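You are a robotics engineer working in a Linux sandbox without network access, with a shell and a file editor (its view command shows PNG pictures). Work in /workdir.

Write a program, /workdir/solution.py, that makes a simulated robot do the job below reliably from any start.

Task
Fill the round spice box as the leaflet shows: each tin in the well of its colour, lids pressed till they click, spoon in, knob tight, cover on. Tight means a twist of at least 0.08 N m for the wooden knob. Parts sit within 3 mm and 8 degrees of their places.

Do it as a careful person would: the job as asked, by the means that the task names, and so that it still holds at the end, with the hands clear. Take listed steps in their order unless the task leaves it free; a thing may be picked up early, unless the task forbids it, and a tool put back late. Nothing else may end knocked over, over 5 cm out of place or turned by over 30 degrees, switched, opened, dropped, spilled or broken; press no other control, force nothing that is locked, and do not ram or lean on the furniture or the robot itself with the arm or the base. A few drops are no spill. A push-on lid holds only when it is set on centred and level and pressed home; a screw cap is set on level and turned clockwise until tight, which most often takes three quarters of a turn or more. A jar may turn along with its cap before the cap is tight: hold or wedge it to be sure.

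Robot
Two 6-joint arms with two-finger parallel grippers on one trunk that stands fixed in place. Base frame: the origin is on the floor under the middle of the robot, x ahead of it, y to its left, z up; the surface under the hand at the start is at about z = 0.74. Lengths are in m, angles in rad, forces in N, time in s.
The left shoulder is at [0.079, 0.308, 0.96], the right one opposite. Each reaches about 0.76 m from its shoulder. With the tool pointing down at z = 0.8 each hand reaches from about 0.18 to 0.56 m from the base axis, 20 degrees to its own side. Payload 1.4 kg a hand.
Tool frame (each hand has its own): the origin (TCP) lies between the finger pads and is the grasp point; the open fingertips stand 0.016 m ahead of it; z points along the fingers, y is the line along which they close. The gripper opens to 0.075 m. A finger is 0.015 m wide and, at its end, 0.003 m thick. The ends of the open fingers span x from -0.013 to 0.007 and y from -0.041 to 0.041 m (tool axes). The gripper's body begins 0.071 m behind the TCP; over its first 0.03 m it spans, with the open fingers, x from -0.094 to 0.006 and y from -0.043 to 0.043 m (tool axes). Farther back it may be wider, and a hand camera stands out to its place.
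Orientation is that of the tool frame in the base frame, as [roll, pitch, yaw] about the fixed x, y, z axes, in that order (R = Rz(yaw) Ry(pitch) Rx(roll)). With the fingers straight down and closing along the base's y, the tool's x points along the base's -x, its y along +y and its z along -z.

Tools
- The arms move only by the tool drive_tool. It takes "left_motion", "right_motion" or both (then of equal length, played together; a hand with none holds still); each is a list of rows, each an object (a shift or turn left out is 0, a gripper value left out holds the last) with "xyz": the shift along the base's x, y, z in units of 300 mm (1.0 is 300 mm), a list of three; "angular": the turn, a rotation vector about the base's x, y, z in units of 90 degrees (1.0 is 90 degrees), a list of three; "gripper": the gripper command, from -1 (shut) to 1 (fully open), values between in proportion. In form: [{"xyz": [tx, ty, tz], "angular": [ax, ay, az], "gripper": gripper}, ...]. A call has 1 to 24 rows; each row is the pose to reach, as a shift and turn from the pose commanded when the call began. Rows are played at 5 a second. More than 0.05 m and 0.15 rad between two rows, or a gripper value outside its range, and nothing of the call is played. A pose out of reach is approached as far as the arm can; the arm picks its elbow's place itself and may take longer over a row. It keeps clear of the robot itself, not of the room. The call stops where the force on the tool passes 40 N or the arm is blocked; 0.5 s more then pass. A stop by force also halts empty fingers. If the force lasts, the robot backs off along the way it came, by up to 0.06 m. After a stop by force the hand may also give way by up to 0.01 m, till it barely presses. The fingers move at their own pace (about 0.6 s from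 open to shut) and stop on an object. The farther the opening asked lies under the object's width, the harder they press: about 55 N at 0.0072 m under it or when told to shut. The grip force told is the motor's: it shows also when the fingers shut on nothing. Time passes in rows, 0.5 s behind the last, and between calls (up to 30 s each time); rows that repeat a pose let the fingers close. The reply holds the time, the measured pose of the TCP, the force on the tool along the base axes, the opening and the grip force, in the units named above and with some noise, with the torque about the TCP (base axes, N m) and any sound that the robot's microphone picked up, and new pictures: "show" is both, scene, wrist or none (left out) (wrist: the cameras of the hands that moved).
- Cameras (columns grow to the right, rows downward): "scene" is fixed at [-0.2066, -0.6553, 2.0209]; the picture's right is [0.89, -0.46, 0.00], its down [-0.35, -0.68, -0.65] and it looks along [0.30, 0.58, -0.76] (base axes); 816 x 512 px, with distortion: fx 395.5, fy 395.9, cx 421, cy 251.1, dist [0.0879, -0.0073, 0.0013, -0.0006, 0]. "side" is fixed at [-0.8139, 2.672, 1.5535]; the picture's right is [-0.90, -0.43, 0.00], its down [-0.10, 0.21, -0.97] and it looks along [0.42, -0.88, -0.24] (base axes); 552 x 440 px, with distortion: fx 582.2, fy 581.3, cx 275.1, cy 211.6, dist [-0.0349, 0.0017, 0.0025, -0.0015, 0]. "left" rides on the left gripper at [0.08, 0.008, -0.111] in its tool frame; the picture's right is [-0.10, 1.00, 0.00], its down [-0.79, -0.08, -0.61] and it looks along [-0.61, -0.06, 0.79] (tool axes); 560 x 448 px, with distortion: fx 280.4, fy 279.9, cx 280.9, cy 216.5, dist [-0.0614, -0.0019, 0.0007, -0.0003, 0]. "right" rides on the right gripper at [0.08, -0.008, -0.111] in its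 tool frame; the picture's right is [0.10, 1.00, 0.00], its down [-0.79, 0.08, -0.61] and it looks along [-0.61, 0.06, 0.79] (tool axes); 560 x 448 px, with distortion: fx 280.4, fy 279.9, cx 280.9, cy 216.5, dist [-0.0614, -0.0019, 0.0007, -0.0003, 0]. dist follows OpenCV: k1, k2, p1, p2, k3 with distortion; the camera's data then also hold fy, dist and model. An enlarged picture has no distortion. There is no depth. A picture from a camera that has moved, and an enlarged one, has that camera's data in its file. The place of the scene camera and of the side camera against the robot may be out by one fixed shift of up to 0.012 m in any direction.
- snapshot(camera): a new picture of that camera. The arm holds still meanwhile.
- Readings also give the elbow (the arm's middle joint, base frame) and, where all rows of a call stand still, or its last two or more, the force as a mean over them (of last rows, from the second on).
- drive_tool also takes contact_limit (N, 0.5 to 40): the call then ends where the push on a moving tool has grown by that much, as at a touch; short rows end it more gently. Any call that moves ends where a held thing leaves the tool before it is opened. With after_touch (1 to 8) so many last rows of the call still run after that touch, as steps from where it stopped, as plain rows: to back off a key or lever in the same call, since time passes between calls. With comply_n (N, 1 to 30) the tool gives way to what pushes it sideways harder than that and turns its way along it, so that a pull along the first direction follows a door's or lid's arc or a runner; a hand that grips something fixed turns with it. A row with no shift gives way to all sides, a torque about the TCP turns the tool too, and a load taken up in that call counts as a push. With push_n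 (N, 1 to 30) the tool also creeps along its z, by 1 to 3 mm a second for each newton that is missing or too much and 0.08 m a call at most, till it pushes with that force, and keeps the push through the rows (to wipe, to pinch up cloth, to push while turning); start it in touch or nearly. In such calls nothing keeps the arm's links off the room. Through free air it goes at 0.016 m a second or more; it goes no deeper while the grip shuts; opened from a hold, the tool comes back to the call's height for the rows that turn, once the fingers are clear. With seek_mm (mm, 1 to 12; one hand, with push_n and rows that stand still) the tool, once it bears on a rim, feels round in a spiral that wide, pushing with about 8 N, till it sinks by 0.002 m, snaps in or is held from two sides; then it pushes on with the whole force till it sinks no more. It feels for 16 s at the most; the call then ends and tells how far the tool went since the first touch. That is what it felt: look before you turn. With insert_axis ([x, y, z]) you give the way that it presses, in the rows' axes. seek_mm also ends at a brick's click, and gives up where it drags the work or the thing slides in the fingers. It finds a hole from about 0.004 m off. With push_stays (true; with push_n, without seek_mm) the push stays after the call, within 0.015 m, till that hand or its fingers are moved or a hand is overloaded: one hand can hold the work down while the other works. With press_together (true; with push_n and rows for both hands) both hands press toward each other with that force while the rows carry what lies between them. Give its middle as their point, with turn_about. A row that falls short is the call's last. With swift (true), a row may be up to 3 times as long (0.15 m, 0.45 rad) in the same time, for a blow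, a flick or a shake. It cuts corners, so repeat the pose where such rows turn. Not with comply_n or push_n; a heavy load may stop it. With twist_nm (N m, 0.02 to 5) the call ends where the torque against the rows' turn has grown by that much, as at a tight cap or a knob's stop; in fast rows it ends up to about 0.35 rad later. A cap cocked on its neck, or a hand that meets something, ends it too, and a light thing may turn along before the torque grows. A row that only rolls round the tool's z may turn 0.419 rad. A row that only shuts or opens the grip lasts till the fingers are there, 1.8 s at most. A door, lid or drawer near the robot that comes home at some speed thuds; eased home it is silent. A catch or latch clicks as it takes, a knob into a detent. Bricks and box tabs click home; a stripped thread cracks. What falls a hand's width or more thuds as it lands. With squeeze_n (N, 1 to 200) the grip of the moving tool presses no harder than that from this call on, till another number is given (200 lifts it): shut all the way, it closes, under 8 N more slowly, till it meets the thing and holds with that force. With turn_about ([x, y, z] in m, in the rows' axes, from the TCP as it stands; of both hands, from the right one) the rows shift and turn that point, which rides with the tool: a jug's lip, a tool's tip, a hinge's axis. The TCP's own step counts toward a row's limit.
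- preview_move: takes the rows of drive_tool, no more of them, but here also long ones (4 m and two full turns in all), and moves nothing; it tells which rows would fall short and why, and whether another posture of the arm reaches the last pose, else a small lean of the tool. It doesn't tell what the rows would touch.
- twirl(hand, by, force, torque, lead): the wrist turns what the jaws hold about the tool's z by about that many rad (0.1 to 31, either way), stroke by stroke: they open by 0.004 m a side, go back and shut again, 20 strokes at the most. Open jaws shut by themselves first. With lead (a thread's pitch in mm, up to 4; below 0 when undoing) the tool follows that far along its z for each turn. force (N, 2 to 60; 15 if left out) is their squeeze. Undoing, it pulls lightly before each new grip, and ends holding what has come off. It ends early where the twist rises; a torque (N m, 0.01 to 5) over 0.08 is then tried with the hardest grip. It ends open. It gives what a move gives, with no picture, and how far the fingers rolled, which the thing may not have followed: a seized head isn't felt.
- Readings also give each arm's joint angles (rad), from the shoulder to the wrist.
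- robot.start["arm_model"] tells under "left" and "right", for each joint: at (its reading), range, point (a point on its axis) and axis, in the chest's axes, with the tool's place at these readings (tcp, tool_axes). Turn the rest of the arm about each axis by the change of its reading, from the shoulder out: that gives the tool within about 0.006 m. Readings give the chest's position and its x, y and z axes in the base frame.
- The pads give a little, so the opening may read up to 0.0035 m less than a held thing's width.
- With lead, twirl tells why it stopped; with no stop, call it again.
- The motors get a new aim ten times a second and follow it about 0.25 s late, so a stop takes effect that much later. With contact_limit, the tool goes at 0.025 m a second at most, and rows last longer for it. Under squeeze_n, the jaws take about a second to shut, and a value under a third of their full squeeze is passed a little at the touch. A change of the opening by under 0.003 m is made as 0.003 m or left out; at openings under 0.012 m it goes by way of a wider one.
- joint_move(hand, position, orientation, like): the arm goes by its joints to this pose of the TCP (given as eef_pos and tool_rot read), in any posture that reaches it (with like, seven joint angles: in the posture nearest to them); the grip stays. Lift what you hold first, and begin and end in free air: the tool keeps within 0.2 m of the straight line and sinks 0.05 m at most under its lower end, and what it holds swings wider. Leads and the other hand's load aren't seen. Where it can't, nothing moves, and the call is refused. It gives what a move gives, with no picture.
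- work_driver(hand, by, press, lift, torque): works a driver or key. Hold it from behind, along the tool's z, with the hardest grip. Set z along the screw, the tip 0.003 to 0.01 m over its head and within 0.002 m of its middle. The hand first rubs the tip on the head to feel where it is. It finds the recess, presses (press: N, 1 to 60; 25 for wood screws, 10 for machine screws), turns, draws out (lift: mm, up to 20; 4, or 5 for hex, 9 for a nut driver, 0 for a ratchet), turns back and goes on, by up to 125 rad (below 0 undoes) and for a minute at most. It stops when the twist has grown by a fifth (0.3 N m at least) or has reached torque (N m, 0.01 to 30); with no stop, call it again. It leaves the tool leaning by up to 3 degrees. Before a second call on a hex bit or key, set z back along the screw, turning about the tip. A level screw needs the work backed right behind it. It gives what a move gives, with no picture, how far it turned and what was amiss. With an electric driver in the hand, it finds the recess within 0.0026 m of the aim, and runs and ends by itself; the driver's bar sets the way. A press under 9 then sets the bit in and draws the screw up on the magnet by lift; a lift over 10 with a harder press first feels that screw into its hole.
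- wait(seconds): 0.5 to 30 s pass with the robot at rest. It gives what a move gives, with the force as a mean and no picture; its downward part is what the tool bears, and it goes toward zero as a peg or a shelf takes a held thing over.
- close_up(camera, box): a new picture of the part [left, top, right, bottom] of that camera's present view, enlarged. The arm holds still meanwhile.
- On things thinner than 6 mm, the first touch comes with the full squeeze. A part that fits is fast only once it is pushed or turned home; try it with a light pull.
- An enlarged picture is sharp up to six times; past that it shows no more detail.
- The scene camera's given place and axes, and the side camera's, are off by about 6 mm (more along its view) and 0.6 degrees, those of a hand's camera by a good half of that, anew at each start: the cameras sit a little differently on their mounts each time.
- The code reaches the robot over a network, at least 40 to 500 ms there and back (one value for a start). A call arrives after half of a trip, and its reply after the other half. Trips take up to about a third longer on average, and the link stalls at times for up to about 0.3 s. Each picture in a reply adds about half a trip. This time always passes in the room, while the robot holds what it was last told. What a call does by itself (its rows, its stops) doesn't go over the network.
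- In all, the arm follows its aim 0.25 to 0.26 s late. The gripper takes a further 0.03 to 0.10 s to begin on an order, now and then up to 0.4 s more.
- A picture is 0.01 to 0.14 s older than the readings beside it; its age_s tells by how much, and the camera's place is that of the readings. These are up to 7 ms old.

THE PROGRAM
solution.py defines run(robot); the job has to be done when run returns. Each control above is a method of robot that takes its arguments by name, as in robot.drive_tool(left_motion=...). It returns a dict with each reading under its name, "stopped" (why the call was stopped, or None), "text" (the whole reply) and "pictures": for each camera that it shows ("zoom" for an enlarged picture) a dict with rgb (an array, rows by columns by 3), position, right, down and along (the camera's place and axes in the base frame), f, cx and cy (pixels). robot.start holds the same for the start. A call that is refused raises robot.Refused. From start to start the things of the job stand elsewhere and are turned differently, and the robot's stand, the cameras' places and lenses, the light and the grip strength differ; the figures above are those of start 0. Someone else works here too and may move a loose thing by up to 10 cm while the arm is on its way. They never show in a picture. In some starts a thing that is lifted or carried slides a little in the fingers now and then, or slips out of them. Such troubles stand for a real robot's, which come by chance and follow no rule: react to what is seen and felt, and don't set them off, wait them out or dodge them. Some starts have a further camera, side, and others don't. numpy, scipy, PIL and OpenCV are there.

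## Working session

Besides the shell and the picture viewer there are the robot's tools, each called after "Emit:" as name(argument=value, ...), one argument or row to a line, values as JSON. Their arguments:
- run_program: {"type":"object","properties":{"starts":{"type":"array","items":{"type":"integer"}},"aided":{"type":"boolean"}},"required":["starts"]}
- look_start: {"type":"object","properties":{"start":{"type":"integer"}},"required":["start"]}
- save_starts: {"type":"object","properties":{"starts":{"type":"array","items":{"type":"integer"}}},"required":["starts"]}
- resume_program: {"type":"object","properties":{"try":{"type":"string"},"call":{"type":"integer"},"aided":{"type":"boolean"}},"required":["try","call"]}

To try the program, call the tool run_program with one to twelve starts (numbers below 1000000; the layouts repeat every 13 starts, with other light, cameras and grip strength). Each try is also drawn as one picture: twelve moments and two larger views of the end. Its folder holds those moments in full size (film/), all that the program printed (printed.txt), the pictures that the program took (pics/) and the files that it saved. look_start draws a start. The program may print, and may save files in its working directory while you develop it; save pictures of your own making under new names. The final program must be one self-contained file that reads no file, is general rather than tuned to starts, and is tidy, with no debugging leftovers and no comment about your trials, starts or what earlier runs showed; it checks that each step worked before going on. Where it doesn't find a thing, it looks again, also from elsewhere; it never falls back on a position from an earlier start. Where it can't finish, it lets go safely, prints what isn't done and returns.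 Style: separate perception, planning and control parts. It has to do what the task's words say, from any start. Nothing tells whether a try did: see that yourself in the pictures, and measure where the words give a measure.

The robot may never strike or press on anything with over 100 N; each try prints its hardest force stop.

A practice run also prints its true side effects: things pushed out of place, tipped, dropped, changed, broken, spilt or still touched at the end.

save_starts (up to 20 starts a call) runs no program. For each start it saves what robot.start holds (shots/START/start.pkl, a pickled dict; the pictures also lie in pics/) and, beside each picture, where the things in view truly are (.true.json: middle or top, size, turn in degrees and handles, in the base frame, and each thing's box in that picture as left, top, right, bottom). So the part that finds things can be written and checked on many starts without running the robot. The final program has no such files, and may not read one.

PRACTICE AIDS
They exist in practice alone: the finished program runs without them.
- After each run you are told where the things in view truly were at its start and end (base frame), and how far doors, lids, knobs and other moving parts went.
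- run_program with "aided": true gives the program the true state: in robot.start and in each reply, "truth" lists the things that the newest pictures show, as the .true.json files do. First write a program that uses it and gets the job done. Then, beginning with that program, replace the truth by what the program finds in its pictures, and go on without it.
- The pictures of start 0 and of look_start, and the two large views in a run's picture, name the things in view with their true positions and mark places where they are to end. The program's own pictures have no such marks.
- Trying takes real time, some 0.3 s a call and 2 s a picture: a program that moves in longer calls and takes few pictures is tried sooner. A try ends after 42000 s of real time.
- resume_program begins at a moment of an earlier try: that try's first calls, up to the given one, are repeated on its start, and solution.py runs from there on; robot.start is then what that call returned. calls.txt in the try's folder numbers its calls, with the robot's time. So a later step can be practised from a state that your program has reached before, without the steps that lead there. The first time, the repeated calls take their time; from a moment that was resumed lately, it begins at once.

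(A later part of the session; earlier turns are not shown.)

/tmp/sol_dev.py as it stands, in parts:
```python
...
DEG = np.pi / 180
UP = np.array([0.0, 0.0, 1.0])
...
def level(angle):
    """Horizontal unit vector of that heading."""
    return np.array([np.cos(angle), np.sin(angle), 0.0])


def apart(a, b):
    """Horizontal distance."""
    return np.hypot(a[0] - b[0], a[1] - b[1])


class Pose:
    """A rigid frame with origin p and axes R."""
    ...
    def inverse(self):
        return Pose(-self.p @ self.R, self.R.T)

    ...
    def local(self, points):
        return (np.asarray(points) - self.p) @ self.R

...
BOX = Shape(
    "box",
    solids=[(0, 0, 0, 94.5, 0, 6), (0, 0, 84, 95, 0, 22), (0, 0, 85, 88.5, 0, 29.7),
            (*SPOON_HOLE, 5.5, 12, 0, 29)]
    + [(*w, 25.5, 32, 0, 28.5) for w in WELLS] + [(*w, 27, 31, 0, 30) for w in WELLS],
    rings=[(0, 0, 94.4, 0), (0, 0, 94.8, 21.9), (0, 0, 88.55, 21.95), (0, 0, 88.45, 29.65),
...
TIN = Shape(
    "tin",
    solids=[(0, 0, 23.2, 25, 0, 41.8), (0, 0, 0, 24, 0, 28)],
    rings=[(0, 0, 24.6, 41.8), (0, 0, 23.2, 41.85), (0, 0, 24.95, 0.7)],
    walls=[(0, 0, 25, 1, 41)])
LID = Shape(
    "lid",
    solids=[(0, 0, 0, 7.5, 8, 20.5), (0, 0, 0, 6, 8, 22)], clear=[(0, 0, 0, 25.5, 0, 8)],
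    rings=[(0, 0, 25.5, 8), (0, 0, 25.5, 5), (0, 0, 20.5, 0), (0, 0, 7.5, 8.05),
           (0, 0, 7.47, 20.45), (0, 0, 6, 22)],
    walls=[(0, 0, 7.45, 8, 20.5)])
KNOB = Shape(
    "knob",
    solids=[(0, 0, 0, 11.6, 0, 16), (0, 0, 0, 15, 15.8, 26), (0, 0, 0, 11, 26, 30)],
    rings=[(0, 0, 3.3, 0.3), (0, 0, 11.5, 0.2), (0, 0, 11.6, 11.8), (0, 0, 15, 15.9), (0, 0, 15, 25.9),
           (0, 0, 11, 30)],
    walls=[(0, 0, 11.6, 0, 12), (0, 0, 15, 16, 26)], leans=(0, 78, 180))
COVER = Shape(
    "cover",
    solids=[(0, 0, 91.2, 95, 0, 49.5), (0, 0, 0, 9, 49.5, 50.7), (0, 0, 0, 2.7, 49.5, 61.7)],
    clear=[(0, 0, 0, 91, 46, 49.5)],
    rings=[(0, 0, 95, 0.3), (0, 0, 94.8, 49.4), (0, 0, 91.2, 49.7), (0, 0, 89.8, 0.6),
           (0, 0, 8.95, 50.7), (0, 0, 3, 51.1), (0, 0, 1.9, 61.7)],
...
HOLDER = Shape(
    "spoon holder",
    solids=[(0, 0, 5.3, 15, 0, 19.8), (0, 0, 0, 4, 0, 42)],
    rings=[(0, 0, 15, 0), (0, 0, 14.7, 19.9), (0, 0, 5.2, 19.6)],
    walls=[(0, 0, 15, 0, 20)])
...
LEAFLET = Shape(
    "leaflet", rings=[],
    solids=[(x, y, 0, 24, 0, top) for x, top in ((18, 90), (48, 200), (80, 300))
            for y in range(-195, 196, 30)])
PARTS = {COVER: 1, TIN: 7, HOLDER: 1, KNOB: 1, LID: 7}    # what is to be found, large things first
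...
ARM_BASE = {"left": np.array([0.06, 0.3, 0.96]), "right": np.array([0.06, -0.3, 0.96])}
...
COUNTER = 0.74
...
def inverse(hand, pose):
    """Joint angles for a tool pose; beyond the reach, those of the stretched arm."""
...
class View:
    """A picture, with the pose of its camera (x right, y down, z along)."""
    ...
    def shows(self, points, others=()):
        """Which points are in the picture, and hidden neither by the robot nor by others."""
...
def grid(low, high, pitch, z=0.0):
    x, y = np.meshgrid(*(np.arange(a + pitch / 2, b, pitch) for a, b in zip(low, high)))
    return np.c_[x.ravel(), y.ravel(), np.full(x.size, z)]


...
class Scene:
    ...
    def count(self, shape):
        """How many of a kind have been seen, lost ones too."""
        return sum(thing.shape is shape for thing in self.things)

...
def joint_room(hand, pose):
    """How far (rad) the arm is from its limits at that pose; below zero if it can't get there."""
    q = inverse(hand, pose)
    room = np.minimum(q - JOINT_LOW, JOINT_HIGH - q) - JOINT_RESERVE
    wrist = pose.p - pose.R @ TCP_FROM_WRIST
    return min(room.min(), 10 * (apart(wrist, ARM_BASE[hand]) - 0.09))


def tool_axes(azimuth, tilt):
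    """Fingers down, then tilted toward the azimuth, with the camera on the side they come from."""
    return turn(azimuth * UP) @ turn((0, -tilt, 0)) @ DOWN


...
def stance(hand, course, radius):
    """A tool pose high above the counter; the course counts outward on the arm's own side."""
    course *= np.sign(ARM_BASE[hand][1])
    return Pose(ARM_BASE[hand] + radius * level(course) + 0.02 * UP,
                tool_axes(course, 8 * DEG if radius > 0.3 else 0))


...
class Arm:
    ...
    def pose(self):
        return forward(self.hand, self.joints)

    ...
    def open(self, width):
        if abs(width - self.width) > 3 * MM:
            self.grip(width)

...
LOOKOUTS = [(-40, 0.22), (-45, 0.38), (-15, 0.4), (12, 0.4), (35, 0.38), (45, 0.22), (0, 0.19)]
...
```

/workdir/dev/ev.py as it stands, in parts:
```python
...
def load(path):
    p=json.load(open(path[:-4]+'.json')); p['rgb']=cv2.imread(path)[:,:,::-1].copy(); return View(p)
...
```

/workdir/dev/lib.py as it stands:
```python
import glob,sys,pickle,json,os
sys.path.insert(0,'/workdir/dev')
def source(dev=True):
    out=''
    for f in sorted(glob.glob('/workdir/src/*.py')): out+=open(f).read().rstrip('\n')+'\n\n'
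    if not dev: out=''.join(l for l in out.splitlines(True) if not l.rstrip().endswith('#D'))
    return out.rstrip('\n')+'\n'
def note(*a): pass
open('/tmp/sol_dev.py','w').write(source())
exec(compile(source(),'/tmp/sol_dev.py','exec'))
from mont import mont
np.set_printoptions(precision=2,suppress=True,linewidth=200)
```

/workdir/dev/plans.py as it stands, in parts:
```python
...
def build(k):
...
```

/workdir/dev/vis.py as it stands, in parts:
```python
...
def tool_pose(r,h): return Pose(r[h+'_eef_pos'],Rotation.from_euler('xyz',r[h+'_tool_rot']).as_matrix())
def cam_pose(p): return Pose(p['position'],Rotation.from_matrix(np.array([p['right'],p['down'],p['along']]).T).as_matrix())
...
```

```bash
cd /workdir && cat src/50_job.py; cat dev/build.py; ls dev runs shots; cat dev/ed.py
```

```text
PRESSES = (12, 18, 24, 30, 35, 35)  # rising forces with which a lid is pressed until it clicks
TIGHT = 0.14                        # twist beyond that of the loose knob, well over what is asked
FARTHEST_GRIP = 0.68                # from an arm's base, for a lid
FILLING = (0, 1, 6, 2, 5, 3, 4)     # the order of the wells


class Job:
    """The steps of the job."""

    def __init__(self, robot):
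        self.crew = Crew(robot)
        self.scene = self.crew.scene
        self.wells = []     # the spice of each well
        self.troubles = Trouble, robot.Refused
        self.patience = 10  # how many more tries may fail

    # ---- taking and putting down

    def find(self, shape, name=None):
        """A loose part of that kind, at best one that is held; it is searched for if none is known."""
        def known():
            return [part for part in self.scene.loose(shape) if name in (None, part.name)
                    and (shape is not TIN or self.scene.count(TIN) == PARTS[TIN])]

        if not self.crew.search(known):
            raise Trouble(f"no {name or shape.name} is to be seen")
        return min(known(), key=lambda part: (self.crew.holder(part) is None,
                                              apart(part.pose.p, self.scene.box.pose.p)))

    def fetch(self, thing, seat):
        """Takes a part with a grip that suits its seat.  Returns the arm that holds it."""
        for _ in range(6):
            if arm := self.crew.holder(thing):
                return arm
            grip, spot = plan_grip(self.scene, thing, seat)
            note("plan", thing, grip.hand, grip.tilt / DEG, spot)  #D
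            arm = self.crew.arms[grip.hand]
            try:
                self.reach(arm, thing, grip.in_hand(thing.shape))
                self.close_on(arm, thing)
            except Trouble:
                self.scene.misses.append((grip, thing.pose.p))
                raise
            self.scene.take_up(thing)
            arm.move(arm.pose.raised(28 * MM))
            if spot is not None:
                self.set_down(arm, spot)
        raise Trouble(f"no grip on the {thing} suits its seat")

    def draw_nearer(self, lid):
        """Drags a lid within reach of a grip."""
        arm = min(self.crew.arms.values(), key=lambda arm: apart(ARM_BASE[arm.hand], lid.pose.p))
        if apart(ARM_BASE[arm.hand], lid.pose.p) > FARTHEST_GRIP:
            poses = plan_drag(self.scene, arm.hand, lid)
            arm.grip(0)
            self.crew.travel(arm, poses[0].raised(30 * MM))
            self.crew.inspect(arm, lid)
            poses = plan_drag(self.scene, arm.hand, lid)
            arm.move(poses[0].raised(8 * MM))
            arm.move(poses[0].raised(-3 * MM), 0.03, free=False)
            note("drag", arm.pose, lid)  #D
            arm.follow([line(arm.pose, poses[-1].raised(-3 * MM))], 0.04, False, 2)
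            note("drag", arm.pose, lid)  #D
            lid.pose = lid.pose.moved(poses[-1].p - poses[0].p)
            arm.move(arm.pose.raised(30 * MM), free=False)

    def tool_for(self, arm, thing, pose, in_hand, fitting=False, near=None):
        obstacles = self.scene.obstacles(thing)
        obstacles.floor = min(obstacles.floor, thing.shape.lowest(pose))
        tool = best_tool(arm.hand, thing.shape, pose, in_hand, obstacles, fitting, near)[1]
        if tool is None:
            raise Trouble(f"no room for the {arm.hand} hand with the {thing}")
        return tool

    def reach(self, arm, thing, in_hand):
        """Brings the open fingers round a part."""
        hold = HOLDS[thing.shape]
        arm.open(hold.width + REACHING)
        grasp = self.tool_for(arm, thing, thing.pose, in_hand)
        for _ in range(3):
            planned = grasp
            self.crew.travel(arm, grasp.raised(max(64 * MM - hold.height, 32 * MM)))
            self.crew.inspect(arm, thing)
            grasp = self.tool_for(arm, thing, thing.pose, in_hand, near=planned)
            if np.linalg.norm(turn_of(grasp.R @ planned.R.T)) < 20 * DEG:
                break
        above = grasp.raised(24 * MM)
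        arm.follow([line(arm.pose, above), line(above, grasp)], 0.06)
        arm.settle(grasp, PINCH, (2.5 * MM, 3 * DEG, 10 * DEG))

    def close_on(self, arm, thing, effort=1.0):
        hold = HOLDS[thing.shape]
        arm.grip(0, effort * hold.squeeze)
        note("gripped", arm.hand, arm.width, arm.pose, thing)  #D
        if arm.is_empty or abs(arm.width - hold.width + 1.5 * MM) > 3.5 * MM:
            arm.grip(hold.width + REACHING)
            raise Trouble(f"the fingers did not close on the {thing}")
        in_hand = arm.pose.inverse() @ thing.pose
        if thing.shape.has_yaw:     # the pads have turned it flat
            across = in_hand.R[:, 1]
            in_hand = in_hand.moved(0, turn_between(across, (0, np.sign(across[1]), 0)))
        in_hand.p[1] -= in_hand.place(hold.height * UP)[1]
        arm.load, arm.in_hand = thing, in_hand

    def release(self, arm, play):
        thing = arm.load
        arm.bear()
        self.scene.move(thing, arm.pose @ arm.in_hand)
        arm.load = None
        arm.grip(HOLDS[thing.shape].width + play)

    def set_down(self, arm, spot):
        thing = arm.load
        tool = self.tool_for(arm, thing, spot, arm.in_hand)
        self.crew.travel(arm, tool.raised(18 * MM))
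        arm.move(tool.raised(-11 * MM), 0.03, free=False)
        self.release(arm, REACHING)
        if spot.lean > 0:
            thing.pose = thing.shape.settled(thing.pose)
        arm.move(arm.pose.raised(28 * MM))

    # ---- fitting

    def sight(self, arm, base, seat, shift):
        """Measures the held part and what takes it.  Returns the seat's pose."""
        thing, scene = arm.load, self.scene
        guess = arm.pose @ arm.in_hand
        skins = [pose.place(thing.shape.skin) for pose in (guess, base.pose @ seat)]
        view = arm.look_at(np.vstack(skins), 30 * MM)
        scene.move(thing, guess)
        held = fit_held(view, thing, scene.without(thing))
        note("held", view, thing, held)  #D
        if held.match < 0.42:
            raise Trouble(f"the {thing} is not seen in the hand")
        scene.move(thing, held.pose)
        arm.in_hand = arm.pose.inverse() @ held.pose
        self.crew.measure(view, base, shift)
        return base.pose @ seat

    def line_up(self, arm, base, seat):
        """Brings the held part just over its seat, and into the seat's mouth.  Returns the tool pose
        that takes it home."""
        thing, hold = arm.load, HOLDS[arm.load.shape]
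        for _ in range(3):
            tool = self.tool_for(arm, thing, base.pose @ seat, arm.in_hand, fitting=True)
            self.crew.travel(arm, tool.raised(hold.hover), 0.2)
            planned = arm.in_hand
            pose = self.sight(arm, base, seat, 4 * MM)
            if np.linalg.norm(arm.in_hand.p - planned.p) < 4 * MM and arm.in_hand.axis @ planned.axis > 0.995:
                break

        def tool_over(height):
            held = arm.pose @ arm.in_hand
            R = pose.R if thing.shape.has_yaw else turn(turn_between(held.axis, pose.axis)) @ held.R
            return Pose(pose.place(height * UP), R) @ arm.in_hand.inverse()

        for step in range(14):
            foot = arm.pose.place(arm.in_hand.p)
            gap = pose.local(foot)[2] - hold.depth
            tolerance = np.array([0.85 * MM, hold.lean, 6 * DEG]) * (1 + 0.1 * step)
            if not MM < gap < 12 * MM or apart(foot, pose.p) > 8 * MM:
                swing = jacobian(arm.hand, arm.joints, foot)[:3, 1]
                arm.move(tool_over(hold.depth).moved(5 * MM * swing / swing[2]), 0.04)
            elif arm.correct(tool_over(hold.depth), arm.in_hand.p, tolerance, dipping=True):
                arm.heard = ""
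                arm.dip(gap + min(hold.depth, 7 * MM))
                note("dipped", pose.local(arm.pose.place(arm.in_hand.p)) / MM)  #D
                return tool_over(0)
            pose = self.sight(arm, base, seat, 1.5 * MM)
        raise Trouble(f"the {thing} could not be lined up")

    def leave_in(self, arm, base, seat):
        """Lets go of a part that was put in, and checks it against its seat."""
        thing, scene = arm.load, self.scene
        self.release(arm, RELEASING)
        arm.move(arm.pose.raised(28 * MM))
        scene.move(thing, base.pose @ seat)
        view = arm.look_at(thing.pose.place(thing.shape.skin), 40 * MM)
        self.crew.measure(view, base, 2.5 * MM)
        scene.move(thing, base.pose @ seat)
        fit = fit_seated(view, thing, HOLDS[thing.shape].depth, scene.without(thing))
        note("seated", view, thing, fit)  #D
        if not sits(fit, thing.pose):
            scene.move(thing, fit.pose)
            if fit.match < SURE:
                scene.lose(thing)
            raise Trouble(f"the {thing} does not sit in its place")
        thing.seat = base

    def press(self, arm, forces):
        """Presses the held part down, ever harder until it clicks.  Tells whether it did."""
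        for force in forces:
            if "snap" not in arm.heard:
                arm.bear(force, arm.in_hand.p)
                note("pressed", force, arm.heard, arm.readings[f"{arm.hand}_contact_force"])  #D
        return "snap" in arm.heard

    def screw(self, arm, cover, angle, force, parts):
        """Turns the held knob clockwise, bearing down so that the cover stays.  Yields the twist
        after each part of the stroke."""
        stroke = spin(arm.hand, arm.pose, arm.pose.place(arm.in_hand.p), -angle,
                      self.scene.obstacles(cover))
        ends = np.linspace(0, len(stroke) - 1, parts + 1).round().astype(int)
        for first, last in zip(ends, ends[1:]):
            if last > first:
                arm.follow([stroke[first:last + 1]], 0.14, False, force)
                note("screw", force, arm.twist)  #D
                yield arm.twist

    def wind_back(self, arm, knob, cover, grip):
        """Lets go of the knob, turns the open hand back round it, and measures how high it stands."""
        scene = self.scene
        self.release(arm, 20 * MM)
        tool = Pose(knob.pose.p, turn((arm.pose.yaw + np.pi) * UP)) @ grip.in_hand(KNOB).inverse()
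        arm.follow([[arm.pose, *spin(arm.hand, tool, knob.pose.p, 4.5, scene.obstacles(cover))]], 0.14)
        view = arm.look()
        fit = fit_loose(view, KNOB, knob.pose, [], 3 * MM)
        under = fit_nearest(view, cover, [(cover.pose, leeway(k * MM, DEG)) for k in (1.5, 4, 8)], [knob])
        offset = (under.pose @ KNOB_SEAT).local(fit.pose.p)
        note("knob", view, fit, under, offset / MM)  #D
        if under.match < 0.5:
            scene.lose(cover)
            raise Trouble("the cover is not where it was")
        cover.pose, knob.pose = under.pose, fit.pose
        if fit.match < 0.5 or np.hypot(*offset[:2]) > 7 * MM:
            knob.seat, knob.lost = None, fit.match < 0.5
            raise Trouble("the knob is not on its stud")
        return offset[2]

    # ---- the steps

    def look_round(self):
        self.wells = self.crew.calibrate()
        self.crew.survey()

    def put_tin(self, well):
        box, seat = self.scene.box, WELL_SEATS[well]
        arm = self.fetch(self.find(TIN, self.wells[well]), box.pose @ seat)
        arm.move(self.line_up(arm, box, seat).raised(-3 * MM), 0.04, free=False)
        self.leave_in(arm, box, seat)

    def put_lid(self, well):
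        box, seat = self.scene.box, WELL_SEATS[well] @ LID_SEAT
        lid = self.find(LID)
        self.draw_nearer(lid)
        arm = self.fetch(lid, box.pose @ seat)
        self.line_up(arm, box, seat)
        if not self.press(arm, PRESSES):
            raise Trouble("the lid did not click")
        self.leave_in(arm, box, seat)

    def put_spoon(self):
        scene, box = self.scene, self.scene.box
        if not scene.count(SPOON):
            holder = self.find(HOLDER)
            scene.things.append(Thing(SPOON, Pose(holder.pose.p, SPOON_SEAT.R), seat=holder))
        if not self.crew.search(lambda: scene.of(SPOON)):
            raise Trouble("the spoon is not to be seen")
        arm = self.fetch(scene.of(SPOON)[0], box.pose @ SPOON_SEAT)
        arm.move(self.line_up(arm, box, SPOON_SEAT).raised(-1 * MM), 0.04, free=False)
        self.leave_in(arm, box, SPOON_SEAT)

    def put_knob(self):
        scene, cover = self.scene, self.find(COVER)
        if scene.fitted(cover):
            knob, = scene.fitted(cover)
            grip, _ = plan_grip(scene, knob, knob.pose)
            arm = self.crew.arms[grip.hand]
            self.reach(arm, knob, grip.in_hand(KNOB))
            self.close_on(arm, knob)
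        else:
            knob = self.find(KNOB)
            arm = self.fetch(knob, cover.pose @ KNOB_SEAT)
            self.line_up(arm, cover, KNOB_SEAT)
            knob.seat, grip = cover, Grip(arm.hand, np.pi - arm.pose.lean)
        loose, strained, effort, height = [[0.1], [0.1], [0.1]], 0, 1.0, 0.0
        for _ in range(30):
            twists = []
            for twist, usual in zip(self.screw(arm, cover, 4.5, 7 * effort, 3), loose):
                twists.append(twist)
                strained = strained + 1 if twist > np.median(usual) + TIGHT else 0
                if strained >= 2:
                    break
            before, height = height, self.wind_back(arm, knob, cover, grip)
            if min(before, height) > 8.5 * MM:
                knob.seat = None
                raise Trouble("the knob does not catch on its stud")
            if strained >= 2 and height < MM:
                return arm.move(arm.pose.raised(28 * MM))
            if height > 0.5 * MM:
                strained = 0
                for twist, usual in zip(twists, loose):
                    usual.append(twist)
            elif height < -0.2 * MM:
                effort = min(effort + 0.2, 1.8)
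            self.close_on(arm, knob, effort)
        raise Trouble("the knob does not get tight")

    def put_cover(self):
        box, cover = self.scene.box, self.find(COVER)
        arm = self.fetch(cover, box.pose @ COVER_SEAT)
        arm.move(self.line_up(arm, box, COVER_SEAT).raised(-2 * MM), 0.03, free=False)
        self.press(arm, (8, 16))
        next(self.screw(arm, cover, 8 * DEG, 5, 1), None)
        self.leave_in(arm, box, COVER_SEAT)

    # ---- the whole

    def recover(self, keep):
        """Brings the working hand clear after a trouble.  It keeps its load, or else puts it down."""
        scene = self.scene
        for arm in self.crew.arms.values():
            if arm in self.crew.parked and arm.load is None:
                continue
            arm.bear()
            if arm.load is not None and arm.is_empty:
                scene.move(arm.load, arm.pose @ arm.in_hand)
                scene.lose(arm.load)
                arm.load = None
            elif arm.load is not None and arm.load.seat is not None:
                self.release(arm, REACHING)
            self.crew.back_off(arm)
            if arm.load is not None and not keep:
                self.set_down(arm, resting_place(scene, arm.hand, arm.load, arm.in_hand))

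    def attempt(self, step):
        """Does a step, with further tries if need be.  Tells whether it is done."""
        for keep in (True, False, True, False)[:self.patience]:
            try:
                for base in self.scene.things:
                    if base.lost and base.shape in (BOX, COVER):
                        self.crew.relocate(base)
                step()
                checkpoint(self)  #D
                return True
            except self.troubles as trouble:
                print(f"Trouble: {trouble}.")
                self.patience -= 1
                note("trouble", str(trouble))  #D
            try:
                self.recover(keep)
            except self.troubles as trouble:
                print(f"Trouble while recovering: {trouble}.")
                note("trouble", str(trouble))  #D
        return False

    def stages(self):
        """The steps by name, in stages; within a stage their order is free."""
        return [{"finding the parts": self.look_round},
                {f"the tin of well {well + 1}": partial(self.put_tin, well) for well in FILLING},
                {f"the lid of well {well + 1}": partial(self.put_lid, well) for well in FILLING},
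                {"the spoon": self.put_spoon}, {"the knob": self.put_knob}, {"the cover": self.put_cover}]

    def work(self, stages):
        """Does the stages in their order.  Returns the names of the steps that are not done."""
        for k, stage in enumerate(stages):
            for _ in range(2):
                stage = {name: step for name, step in stage.items() if not self.attempt(step)}
            if stage:
                return [name for rest in (stage, *stages[k + 1:]) for name in rest]
        return []

    def clear_hands(self):
        for _ in range(3):
            try:
                self.recover(keep=False)
                for arm in self.crew.arms.values():
                    self.crew.park(arm)
                return
            except self.troubles as trouble:
                print(f"Trouble while clearing the hands: {trouble}.")


def run(robot):
    job = Job(robot)
    undone = job.work(job.stages())
    job.clear_hands()
    print(f"Not done: {', '.join(undone)}." if undone else "The spice box is filled and covered.")
import sys,glob
def source(dev=True):
    out=''
    for f in sorted(glob.glob('/workdir/src/*.py')): out+=open(f).read().rstrip('\n')+'\n\n'
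    if not dev: out=''.join(l for l in out.splitlines(True) if not l.rstrip().endswith('#D'))
    return out.rstrip('\n')+'\n'
if __name__=='__main__':
    if sys.argv[1:]==['final']: s=source(False)
    else: s=source()+''.join('\n'+open(f).read() for f in sys.argv[1:])+open('/workdir/dev/hook.py').read()
    compile(s,'solution.py','exec'); open('/workdir/solution.py','w').write(s); print(len(s.splitlines()),'lines')
dev:
aimlog.py
base.py
boxfit.py
build.py
cal.py
calpics.py
chain.py
dbg.py
ed.py
ev.py
filled.py
fing.py
fric.py
hook.py
kin.py
knobpics.py
lib.py
log.py
map.py
meas.py
mont.py
pics.py
plans.py
plant.pkl
plant.py
play.py
refine.py
robust.py
stats.py
stiff.py
t1.py
tumble.py
vis.py
x_body.py
x_dither.py
x_end.py
x_job.py
x_knob.py
x_rest.py
x_survey.py

runs:
002_start0
003_start0
004_start0
005_start0
006_start0
007_start0
008_start0
008_start2
009_start0
009_start10
009_start8
010_start0
011_start12
011_start2
011_start5
011_start8
012_start12
012_start2
012_start8
013_start0
014_start0
015_start0
016_start0
017_start0
018_start0
019_start0
019_start1
020_start1
022_start2
022_start8
023_start2
023_start8
024_start3
024_start4
024_start7
024_start9
025_start16
025_start18
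025_start19
025_start20
025_start23
025_start24
026_start13
026_start14
026_start25
026_start36
026_start41
026_start60

shots:
0
1
10
11
12
15
2
21
28
3
34
4
47
5
6
7
8
9

def sub(f,a,b,n=1):
    f='/workdir/'+(f if '/' in f else 'src/'+f); s=open(f).read(); assert s.count(a)>=1,(f,a); assert n==0 or s.count(a)==n,(f,a,s.count(a)); open(f,'w').write(s.replace(a,b))
def between(f,a,b,new):
    f='/workdir/'+(f if '/' in f else 'src/'+f); s=open(f).read(); assert s.count(a)==1,(f,a,s.count(a)); i=s.index(a); j=s.index(b,i) if b else len(s); open(f,'w').write(s[:i]+new+s[j:])
```

```bash
cd /workdir && cat dev/plans.py dev/vis.py dev/hook.py dev/log.py; ls shots/0 shots/0/pics; python - <<'E'
import json,glob
for k in range(13):
    f=glob.glob(f'/workdir/shots/{k}/pics/*scene*.true.json')[0]
    t=json.load(open(f))
    if k==0: print(json.dumps(t)[:900])
E
```

```text
import sys; sys.path.insert(0,'/workdir/dev')
from vis import *
import lib
def build(k):
    T=[]
    for c in ('scene','left','right','side'):
        try:
            for t in json.load(open(f'/workdir/shots/{k}/pics/000_{c}.true.json'))['things']:
                if not any(t['name']==u['name'] and np.allclose(t['centre'],u['centre'],atol=0.003) for u in T): T.append(t)
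        except FileNotFoundError: pass
    s=Scene(); b=[t for t in T if t['name'].startswith('round')][0]
    s.things=[Thing(BOX,Pose((*b['centre'][:2],COUNTER),turn((b['yaw']+90)*DEG*UP)))]
    s.things.append(Thing(LEAFLET,Pose(s.box.pose.p+(0.18,-0.01,0))))
    for t in T:
        sh={'tin':TIN,'lid':LID,'cover':COVER,'knob':KNOB,'spoon':HOLDER}.get(t['name'].split()[-1])
        if sh: s.things.append(Thing(sh,Pose((*t['centre'][:2],t['foot_top_z'][0])),t['name'].split()[0] if sh is TIN else ''))
    return s
lib.roughness=lambda views,places: np.where((places[:,0]>0.2)&(np.abs(places[:,1])<0.6),0.05,1)
def trial(s,thing,base,seat,out):
    for _ in range(5):
        try:
            grip,spot=plan_grip(s,thing,base.pose@seat); hand,tilt,_=grip; sh=thing.shape; hold=HOLDS[sh]; ih=grip.in_hand(sh); ob=s.obstacles(thing); ob.floor=min(ob.floor,sh.lowest(thing.pose))
            m,g=best_tool(hand,sh,thing.pose,ih,ob)
            route(hand,stance(hand,45*DEG,0.22),g.raised(max(64*MM-hold.height,32*MM)),s.obstacles(),hold.width+REACHING)
            m2,t=best_tool(hand,sh,spot or base.pose@seat,ih,ob,spot is None)
            route(hand,g.raised(0.028),t.raised(0.018 if spot else hold.hover),ob,hold.width,ih.place(sh.skin))
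            wt=lambda p:'%.0f/%.0f'%(math.asin(-p.R[2,0])/DEG,wrap(heading(p.R[:,1])-np.pi/2)/DEG)
            if spot or tilt<0 or min(m,m2)<4 or sh in (COVER,KNOB,SPOON): out.append(f'{thing}({thing.pose.p[0]:.2f},{thing.pose.p[1]:.2f}){hand[0]}{wt(g)}>{wt(t)}{"R" if spot else ""}[{m:.0f},{m2:.0f}]')
            if sh is KNOB and spot is None:
                p=(base.pose@seat).p; a=spin(hand,t,p,4.5,s.obstacles(base)); out.append('stroke %d'%(5*len(spin(hand,a[-1],p,-4.5,s.obstacles(base)))))
            s.take_up(thing)
            if spot is None: break
            s.move(thing,sh.settled(spot))
        except Trouble as e: out.append(f'!!{thing}{thing.pose.p[:2]} {e}'); break
    s.move(thing,base.pose@seat); thing.seat=base
for k in map(int,sys.argv[1:] if __name__=="__main__" else ()):
    s=build(k); out=[]; box=s.box
    names=['turmeric','mint','cumin','mustard','coriander','chili','salt']
    for w in FILLING:
        t=[t for t in s.loose(TIN) if t.name==names[w]]
        if t: trial(s,t[0],box,WELL_SEATS[w],out)
        else: s.things.append(Thing(TIN,box.pose@WELL_SEATS[w],seat=box))
    for w in FILLING:
        if s.loose(LID):
            l=min(s.loose(LID),key=lambda t:apart(t.pose.p,box.pose.p))
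            if min(apart(b,l.pose.p) for b in ARM_BASE.values())>FARTHEST_GRIP:
                ps=plan_drag(s,'left',l); route('left',stance('left',45*DEG,0.22),ps[0].raised(0.04),s.obstacles(),0); out.append(f'drag {inverse("left",ps[0])/DEG}'); l.pose=l.pose.moved(ps[-1].p-ps[0].p)
            trial(s,l,box,WELL_SEATS[w]@LID_SEAT,out)
    if s.of(HOLDER):
        sp=Thing(SPOON,Pose(s.of(HOLDER)[0].pose.p,SPOON_SEAT.R),seat=s.of(HOLDER)[0]); s.things.append(sp); trial(s,sp,box,SPOON_SEAT,out)
    c=s.of(COVER)[0]
    if not s.of(KNOB): s.things.append(Thing(KNOB,Pose((0.3,-0.5,COUNTER))))
    trial(s,s.of(KNOB)[0],c,KNOB_SEAT,out); trial(s,c,box,COVER_SEAT,out)
    print(k,' '.join(out),flush=True)
from lib import *
def tool_pose(r,h): return Pose(r[h+'_eef_pos'],Rotation.from_euler('xyz',r[h+'_tool_rot']).as_matrix())
def cam_pose(p): return Pose(p['position'],Rotation.from_matrix(np.array([p['right'],p['down'],p['along']]).T).as_matrix())
def bgr(v,g=0.7,k=1): 
    im=(255*(v.rgb[:,:,::-1]/255.)**g).astype('uint8')
    return im if k==1 else cv2.resize(im,None,fx=k,fy=k,interpolation=cv2.INTER_CUBIC)
def dots(im,v,pts,al,k=1,flip=False):
    if len(pts)==0: return im
    n=edge_normals(v,pts,al); o,c=nearest_edges(v,pts,n,1.5)
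    for u,oo,cc in zip(v.pixels(pts),o,c):
        cv2.circle(im,tuple(int(round(16*((a+.5)*k-.5))) for a in u),14,(0,255,0) if abs(oo)<1 and cc>0.4 else (255,0,255),-1,cv2.LINE_AA,4)
    return im
def label(im,t,y=14): 
    cv2.putText(im,t,(4,y),0,0.45,(0,0,0),3,cv2.LINE_AA); cv2.putText(im,t,(4,y),0,0.45,(255,255,255),1,cv2.LINE_AA); return im
def notes(run): return pickle.load(open(f'/workdir/runs/{run}/notes.pkl','rb'))
def P(d): return Pose(d['p'],d['R'])
def view(run,d):
    n,c=d['view']; f=picfile(run,n,c); p=json.load(open(f+'.json')); p['rgb']=cv2.imread(f+'.png')[:,:,::-1].copy()
    v=View(p,Pose(*d['pose']),d['tool'] and Pose(*d['tool']),d['width']); v.call=d['view']; return v
def truth(k): return json.load(open(f'/workdir/shots/{k%13}/pics/000_left.true.json'))['things']

@cache
def picmap(run):
    calls=[n[0] for n in notes(run) if n[1]=='call' and n[2] in('snapshot','close_up')]
    files=sorted((f[:-4] for f in glob.glob(f'/workdir/runs/{run}/pics/*.png') if not os.path.basename(f).startswith('000')),key=lambda f:int(os.path.basename(f).split('_')[0]))
    if len(files)!=len(calls): print('picture count differs',len(files),len(calls))
    return dict(zip(calls[::-1],files[::-1]))
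def picfile(run,n,c): return f'/workdir/runs/{run}/pics/000_{c}' if n==0 else picmap(run)[n]
SH={s.name:s for s in (BOX,TIN,LID,KNOB,COVER,HOLDER,SPOON,LEAFLET)}
def TH(d): return Thing(SH[d['shape']],P(d),d['name'],d['colour'])
def calls(run): return {n[0]:n for n in notes(run) if n[1]=='call'}
def raw(r,h):
    q=np.array(r[h+'_joint angles'])[[0,1,3,4,5,6]]; s=-1 if h=='left' else 1
    return np.array([s*q[0],q[1],q[2],q[3],s*(q[4]-np.pi/2),s*q[5]])
def aims_of(run):
    C=calls(run); cur={}; out={}
    for k in sorted(C):
        n=C[k]
        if n[2]=='joint_move': cur[n[3]['hand']]=Pose(n[3]['position'],Rotation.from_euler('xyz',n[3]['orientation']).as_matrix())
        if n[2]=='drive_tool':
            key=[x for x in n[3] if x.endswith('motion')][0]; h=key[:-7]; o=cur.get(h)
            if o is None: continue
            ps=[o.moved(np.array(r.get('xyz',[0,0,0]))*0.3,np.array(r.get('angular',[0,0,0]))*np.pi/2) for r in n[3][key]]
            out[k]=(h,inverse(h,o),np.array([inverse(h,p) for p in ps])); cur[h]=ps[-1]
    return out
def restore(run,call):
    import lib
    class U(pickle.Unpickler):
        def persistent_load(s,i): return None if i[0]=='robot' else Exception if i[0]=='refused' else getattr(lib,i[1])
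    return U(open(f'/workdir/runs/{run}/ck_{call}.pkl','rb')).load()

import pickle as _pickle, traceback as _traceback, time as _time
NOTES=[]; CALLS=[0]
def _plain(x):
    if isinstance(x,View): return dict(view=x.call,pose=(x.pose.p,x.pose.R),tool=None if x.tool is None else (x.tool.p,x.tool.R),width=x.width)
    if isinstance(x,Pose): return dict(p=x.p,R=x.R)
    if isinstance(x,Fit): return dict(p=x.pose.p,R=x.pose.R,match=x.match,count=x.count)
    if isinstance(x,Thing): return dict(shape=x.shape.name,p=x.pose.p,R=x.pose.R,name=x.name,colour=x.colour,seated=x.seat is not None)
    if isinstance(x,Shape): return x.name
    if isinstance(x,np.ndarray): return x.copy()
    if isinstance(x,(list,tuple)): return [_plain(y) for y in x]
    if isinstance(x,dict): return {_plain(k):_plain(y) for k,y in x.items()}
    if x is None or isinstance(x,(str,int,float,np.generic)): return x
    return str(x)
def note(tag,*a): NOTES.append((CALLS[0],tag,*_plain(a)))
_init=View.__init__
def _vinit(self,picture,*a,**k): _init(self,picture,*a,**k); self.call=picture.get('call')
View.__init__=_vinit
class _Rec:
    def __init__(s,robot):
        s._r=robot; s.start=robot.start; s.Refused=robot.Refused
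        for k,p in s.start.get('pictures',{}).items(): p['call']=(0,k)
    def __getattr__(s,name):
        f=getattr(s._r,name)
        def call(**k):
            r=f(**k); CALLS[0]+=1
            for c,p in r.get('pictures',{}).items(): p['call']=(CALLS[0],c)
            NOTES.append((CALLS[0],'call',name,k,{a:b for a,b in r.items() if a!='pictures'})); return r
        return call
_run=globals().get('experiment') or run
def run(robot):
    t=_time.time(); np.set_printoptions(precision=2,suppress=True,linewidth=200)
    try: _run(_Rec(robot))
    except Exception: print(_traceback.format_exc()[-1500:])
    finally:
        _pickle.dump(NOTES,open('notes.pkl','wb')); print('calls',CALLS[0],'real s %.0f cpu %.0f'%(_time.time()-t,_time.process_time()))
class _P(_pickle.Pickler):
    def persistent_id(s,o):
        if isinstance(o,type) and o.__name__=='Refused': return ('refused',)
        if isinstance(o,Shape): return ('g',[k for k,v in globals().items() if v is o][0])
        if isinstance(o,_Rec): return ('robot',)
        if isinstance(o,type) and globals().get(o.__name__) is o and o.__module__==View.__module__: return ('g',o.__name__)
def checkpoint(job,tag=''):
    for v in job.scene.views:
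        v.blurred={}
        for k in ('tone','slopes','warmth','gripper_mask'): v.__dict__.pop(k,None)
    with open(f'ck_{CALLS[0]}.pkl','wb') as f: _P(f).dump(job) if len(job.scene.loose(TIN))==7 else None
    note('checkpoint',tag)
def restore(robot,run,call):
    class U(_pickle.Unpickler):
        def persistent_load(s,i): return robot if i[0]=='robot' else robot.Refused if i[0]=='refused' else globals()[i[1]]
    job=U(open(f'/workdir/runs/{run}/ck_{call}.pkl','rb')).load(); return job
import sys; sys.path.insert(0,'/workdir/dev')
from vis import *
np.set_printoptions(precision=1,suppress=True,linewidth=220)
def f2(a): return np.array2string(np.array(a),precision=2,suppress_small=True,max_line_width=200)
def show(run,lo=0,hi=99999,tags=None):
    for n in notes(run):
        if not lo<=n[0]<=hi or (tags and n[1] not in tags): continue
        c,t,*a=n
        if t=='call':
            if tags: print(c,a[0],'t',a[2].get('time_s'),[l for l in a[2]['text'].split('\n') if not l.startswith(('left','right','chest','time'))])
        elif t in('look','calibrate'): pass
        elif t=='follow':
            if tags: print(c,t,a[0][0],f2(a[1]),a[2].astype(int),a[4])
        elif t=='discover':
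            if tags or a[4] is None: print(c,t,a[1],'%.2f'%a[2],a[3]['p']/MM,a[4] and a[4]['shape'])
        elif t=='scene':
            if tags: print(c,[(x['name'] or x['shape'],*(x['p']/MM).round().astype(int).tolist()) for x in a[0]])
        elif t=='plan': print(c,t,a[0]['name'] or a[0]['shape'],a[0]['p']/MM,a[1],'%.0f'%a[2],a[3] and a[3]['p']/MM)
        elif t in('inspect','held','base','seated'):
            d=a[2]['p']-a[1]['p']; print(c,t,a[1]['name'] or a[1]['shape'],'m %.2f n %d'%(a[2]['match'],a[2]['count']),'d',d/MM,'lean',turn_between(UP,a[2]['R'][:,2])[:2]/DEG)
        elif t=='gripped': print(c,t,a[0],'w %.1f'%(a[1]/MM),'pinch at',(P(a[2]).place(PINCH)-a[3]['p'])/MM,'q',(inverse(a[0],P(a[2]))/DEG).round())
        elif t=='knob': print(c,t,'%.2f %.2f'%(a[1]['match'],a[2]['match']),a[3])
        elif t=='jog': print(c,t,f2(a[1]),'->',f2(a[2]))
        elif t=='stopped': print(c,t,*a[:2])
        else: print(c,t,*a)
if __name__=='__main__':
    a=sys.argv; show(a[1],int(a[2]) if a[2:] else 0,int(a[3]) if a[3:] else 99999,a[4].split(',') if a[4:] else None)
shots/0:
pics
start.pkl

shots/0/pics:
000_left.json
000_left.png
000_left.true.json
000_right.json
000_right.png
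000_right.true.json
000_scene.json
000_scene.png
000_scene.true.json
000_side.json
000_side.png
000_side.true.json
{"time_s": 0.0, "things": [{"name": "round spice box", "centre": [0.454, -0.008, 0.755], "size": [0.19, 0.19, 0.03], "yaw": -90.0, "tilt": 0, "foot_top_z": [0.74, 0.77], "box": [477, 274, 516, 313]}, {"name": "turmeric tin", "centre": [0.458, 0.417, 0.765], "size": [0.05, 0.05, 0.042], "yaw": -90.0, "tilt": 0, "foot_top_z": [0.744, 0.786], "box": [442, 215, 453, 230]}, {"name": "chili tin", "centre": [0.293, 0.616, 0.761], "size": [0.05, 0.05, 0.042], "yaw": -34.0, "tilt": 0, "foot_top_z": [0.74, 0.782], "box": [390, 200, 401, 214]}, {"name": "salt tin", "centre": [0.438, 0.545, 0.761], "size": [0.05, 0.05, 0.042], "yaw": 90.0, "tilt": 0, "foot_top_z": [0.74, 0.782], "box": [425, 200, 435, 214]}, {"name": "mint tin", "centre": [0.264, -0.064, 0.761], "size": [0.05, 0.05, 0.042], "yaw": -48.0, "tilt": 0, "foot_top_z": [0.74, 0.782]}, {"name": "cumin tin", "centre": [0.636, 0.578, 0.761], 
```

```bash
cd /workdir && python - <<'E'
import sys; sys.path.insert(0,'/workdir/dev')
from plans import *
im=np.full((700,1500,3),255,'uint8')
def px(p): return (int(750-p[1]*900),int(830-p[0]*900))
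for k in list(range(13))+[15,21,28,34,47]:
    s=build(k)
    for t in s.things:
        if t.shape is LEAFLET: continue
        col={TIN:(0,0,255),LID:(255,0,0),KNOB:(0,140,0),HOLDER:(0,160,200),COVER:(150,150,150),BOX:(0,0,0)}[t.shape]
        cv2.circle(im,px(t.pose.p),6 if t.shape not in (BOX,COVER) else 85,col,-1 if t.shape not in (BOX,COVER) else 1)
    print(k,{sh.name:s.count(sh) for sh in PARTS})
for b in ARM_BASE.values():
    for r in (0.063,0.5,0.68,0.73): cv2.circle(im,px(b),int(r*900),(200,200,200),1)
cv2.imwrite('v/a.png',im)
E
```

```text
0 {'cover': 1, 'tin': 7, 'spoon holder': 1, 'knob': 0, 'lid': 6}
1 {'cover': 1, 'tin': 7, 'spoon holder': 1, 'knob': 0, 'lid': 6}
2 {'cover': 1, 'tin': 7, 'spoon holder': 1, 'knob': 0, 'lid': 6}
3 {'cover': 1, 'tin': 7, 'spoon holder': 1, 'knob': 0, 'lid': 6}
4 {'cover': 1, 'tin': 7, 'spoon holder': 1, 'knob': 0, 'lid': 6}
5 {'cover': 1, 'tin': 7, 'spoon holder': 1, 'knob': 0, 'lid': 6}
6 {'cover': 1, 'tin': 7, 'spoon holder': 1, 'knob': 0, 'lid': 6}
7 {'cover': 1, 'tin': 7, 'spoon holder': 1, 'knob': 0, 'lid': 6}
8 {'cover': 1, 'tin': 7, 'spoon holder': 1, 'knob': 0, 'lid': 6}
9 {'cover': 1, 'tin': 7, 'spoon holder': 1, 'knob': 0, 'lid': 6}
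10 {'cover': 1, 'tin': 7, 'spoon holder': 1, 'knob': 0, 'lid': 6}
11 {'cover': 1, 'tin': 7, 'spoon holder': 1, 'knob': 0, 'lid': 6}
12 {'cover': 1, 'tin': 7, 'spoon holder': 1, 'knob': 0, 'lid': 6}
15 {'cover': 1, 'tin': 7, 'spoon holder': 1, 'knob': 0, 'lid': 6}
21 {'cover': 1, 'tin': 7, 'spoon holder': 1, 'knob': 0, 'lid': 6}
28 {'cover': 1, 'tin': 7, 'spoon holder': 0, 'knob': 0, 'lid': 7}
34 {'cover': 1, 'tin': 7, 'spoon holder': 1, 'knob': 0, 'lid': 6}
47 {'cover': 1, 'tin': 7, 'spoon holder': 1, 'knob': 0, 'lid': 6}
```

View /workdir/v/a.png

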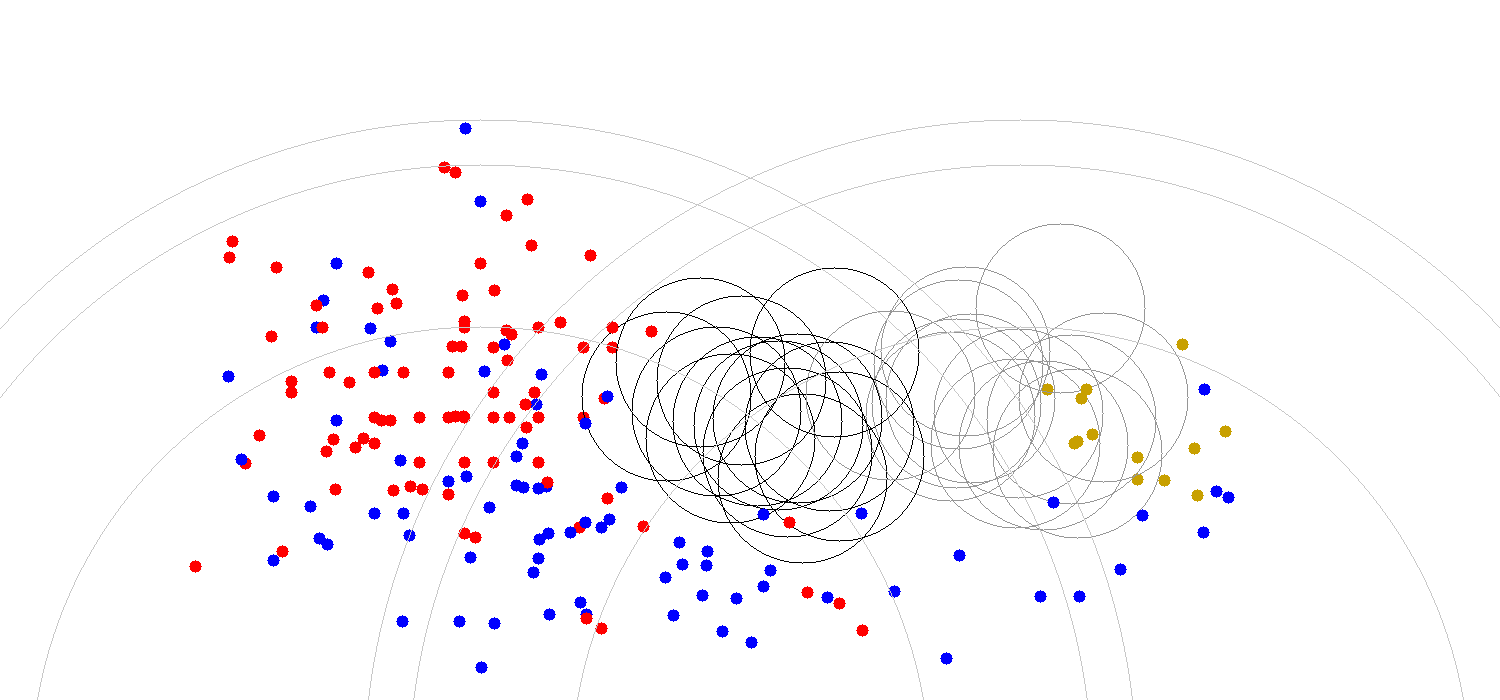

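```bash
cd /workdir && cat > dev/cover.py <<'E'
import sys; sys.path.insert(0,'/workdir/dev')
from vis import *
st=pickle.load(open('/workdir/shots/0/start.pkl','rb'))
places=grid((0.17,-0.76),(0.83,0.76),0.02,COUNTER)
places=places[np.minimum(apart(places.T,ARM_BASE['left']),apart(places.T,ARM_BASE['right']))<0.75]
ring=np.array([0.027*level(a)+z*UP for a in np.arange(0,360,60)*DEG for z in (0,0.04)])
def seen(h,pose):
    pic=st['pictures'][h]; mount=tool_pose(st,h).inverse()@cam_pose(pic)
    v=View(pic,pose@mount,pose)
    ok=v.shows((places[:,None]+ring).reshape(-1,3)).reshape(len(places),-1).mean(1)>0.95
    return ok&(v.pose.local(places)[:,2]<0.55)
def draw(cnts):
    ims=[]
    for c in cnts:
        im=np.full((400,800,3),255,'uint8')
        for p,n in zip(places,c):
            q=(int(400-p[1]*500),int(460-p[0]*500)); cv2.rectangle(im,(q[0]-5,q[1]-5),(q[0]+4,q[1]+4),[(0,0,255),(0,200,255),(150,230,150),(0,150,0)][min(n,3)],-1)
        ims.append(im)
    cv2.imwrite('/workdir/v/a.png',np.vstack(ims))
if __name__=='__main__':
    c=sum(seen(h,stance(h,a*DEG,r)).astype(int) for h in ARM_BASE for a,r in LOOKOUTS)
    draw([c,seen('left',stance('left',0,0.4))*3,seen('left',stance('left',0,0.22))*3])
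E
python dev/cover.py
```

```text
(no output)
```

View /workdir/v/a.png

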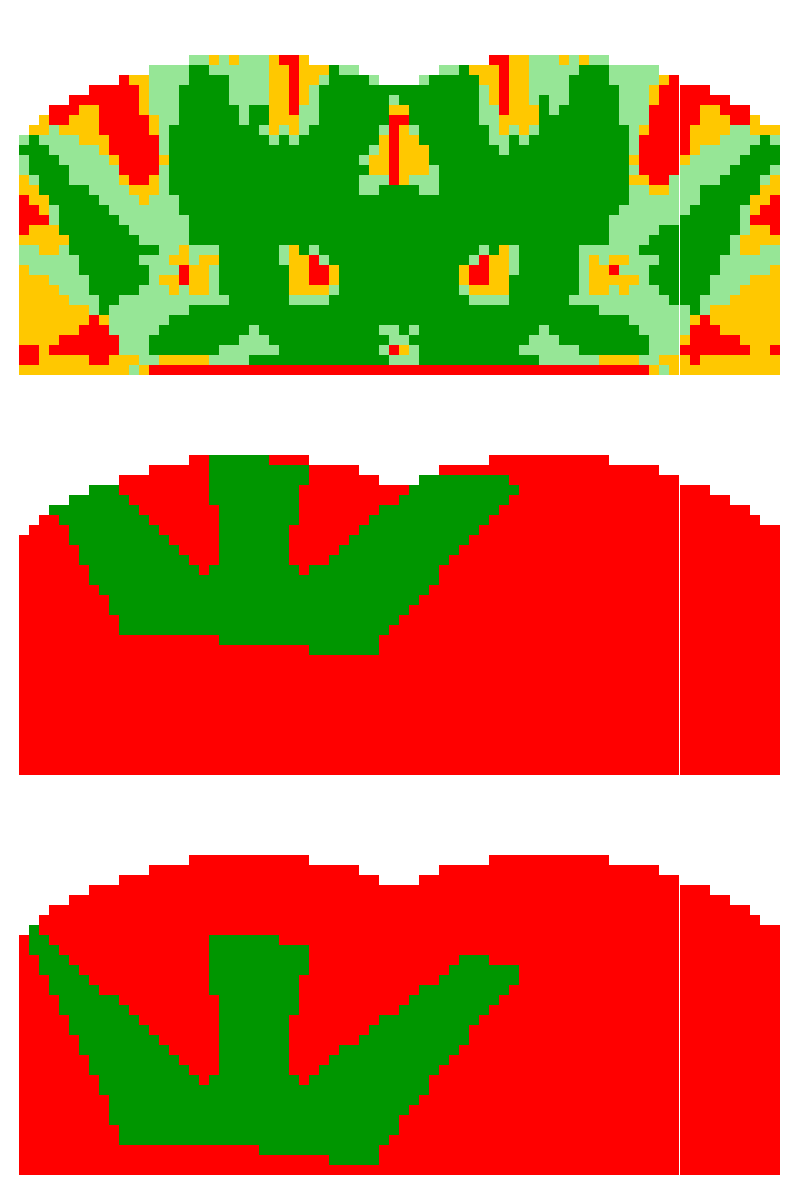

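```bash
cd /workdir && sed -i 's/def seen(h,pose):/def seen(h,pose,w=OPEN):/; s/v=View(pic,pose@mount,pose)/v=View(pic,pose@mount,pose,w)/' dev/cover.py && python - <<'E'
import sys; sys.path.insert(0,'/workdir/dev')
from cover import *
def st2(h,c,r,t): return Pose(ARM_BASE[h]+r*level(c*DEG)+0.02*UP,tool_axes(c*DEG,t*DEG))
L=[seen('left',st2('left',0,0.4,8),0),seen('left',st2('left',0,0.22,0),0),seen('left',st2('left',0,0.4,25),0)]
draw([3*l for l in L]); print([l.sum() for l in L],seen('left',st2('left',0,0.4,8)).sum(),seen('left',st2('left',0,0.22,0)).sum())
for r in (0.16,0.19,0.22,0.26,0.3,0.34,0.38,0.42,0.46): print(r,[int(joint_room('left',st2('left',0,r,t))/DEG) for t in (-10,0,8,16,25)])
E
```

```text
[np.int64(544), np.int64(652), np.int64(497)] 498 537
0.16 [0, 5, 10, 14, 19]
0.19 [0, 7, 12, 18, 24]
0.22 [0, 7, 14, 20, 27]
0.26 [-2, 7, 14, 22, 31]
0.3 [-5, 5, 14, 23, 33]
0.34 [-11, 1, 12, 22, 33]
0.38 [-23, -4, 8, 19, 32]
0.42 [-30, -18, 1, 15, 30]
0.46 [-28, -21, -17, 8, 26]
```

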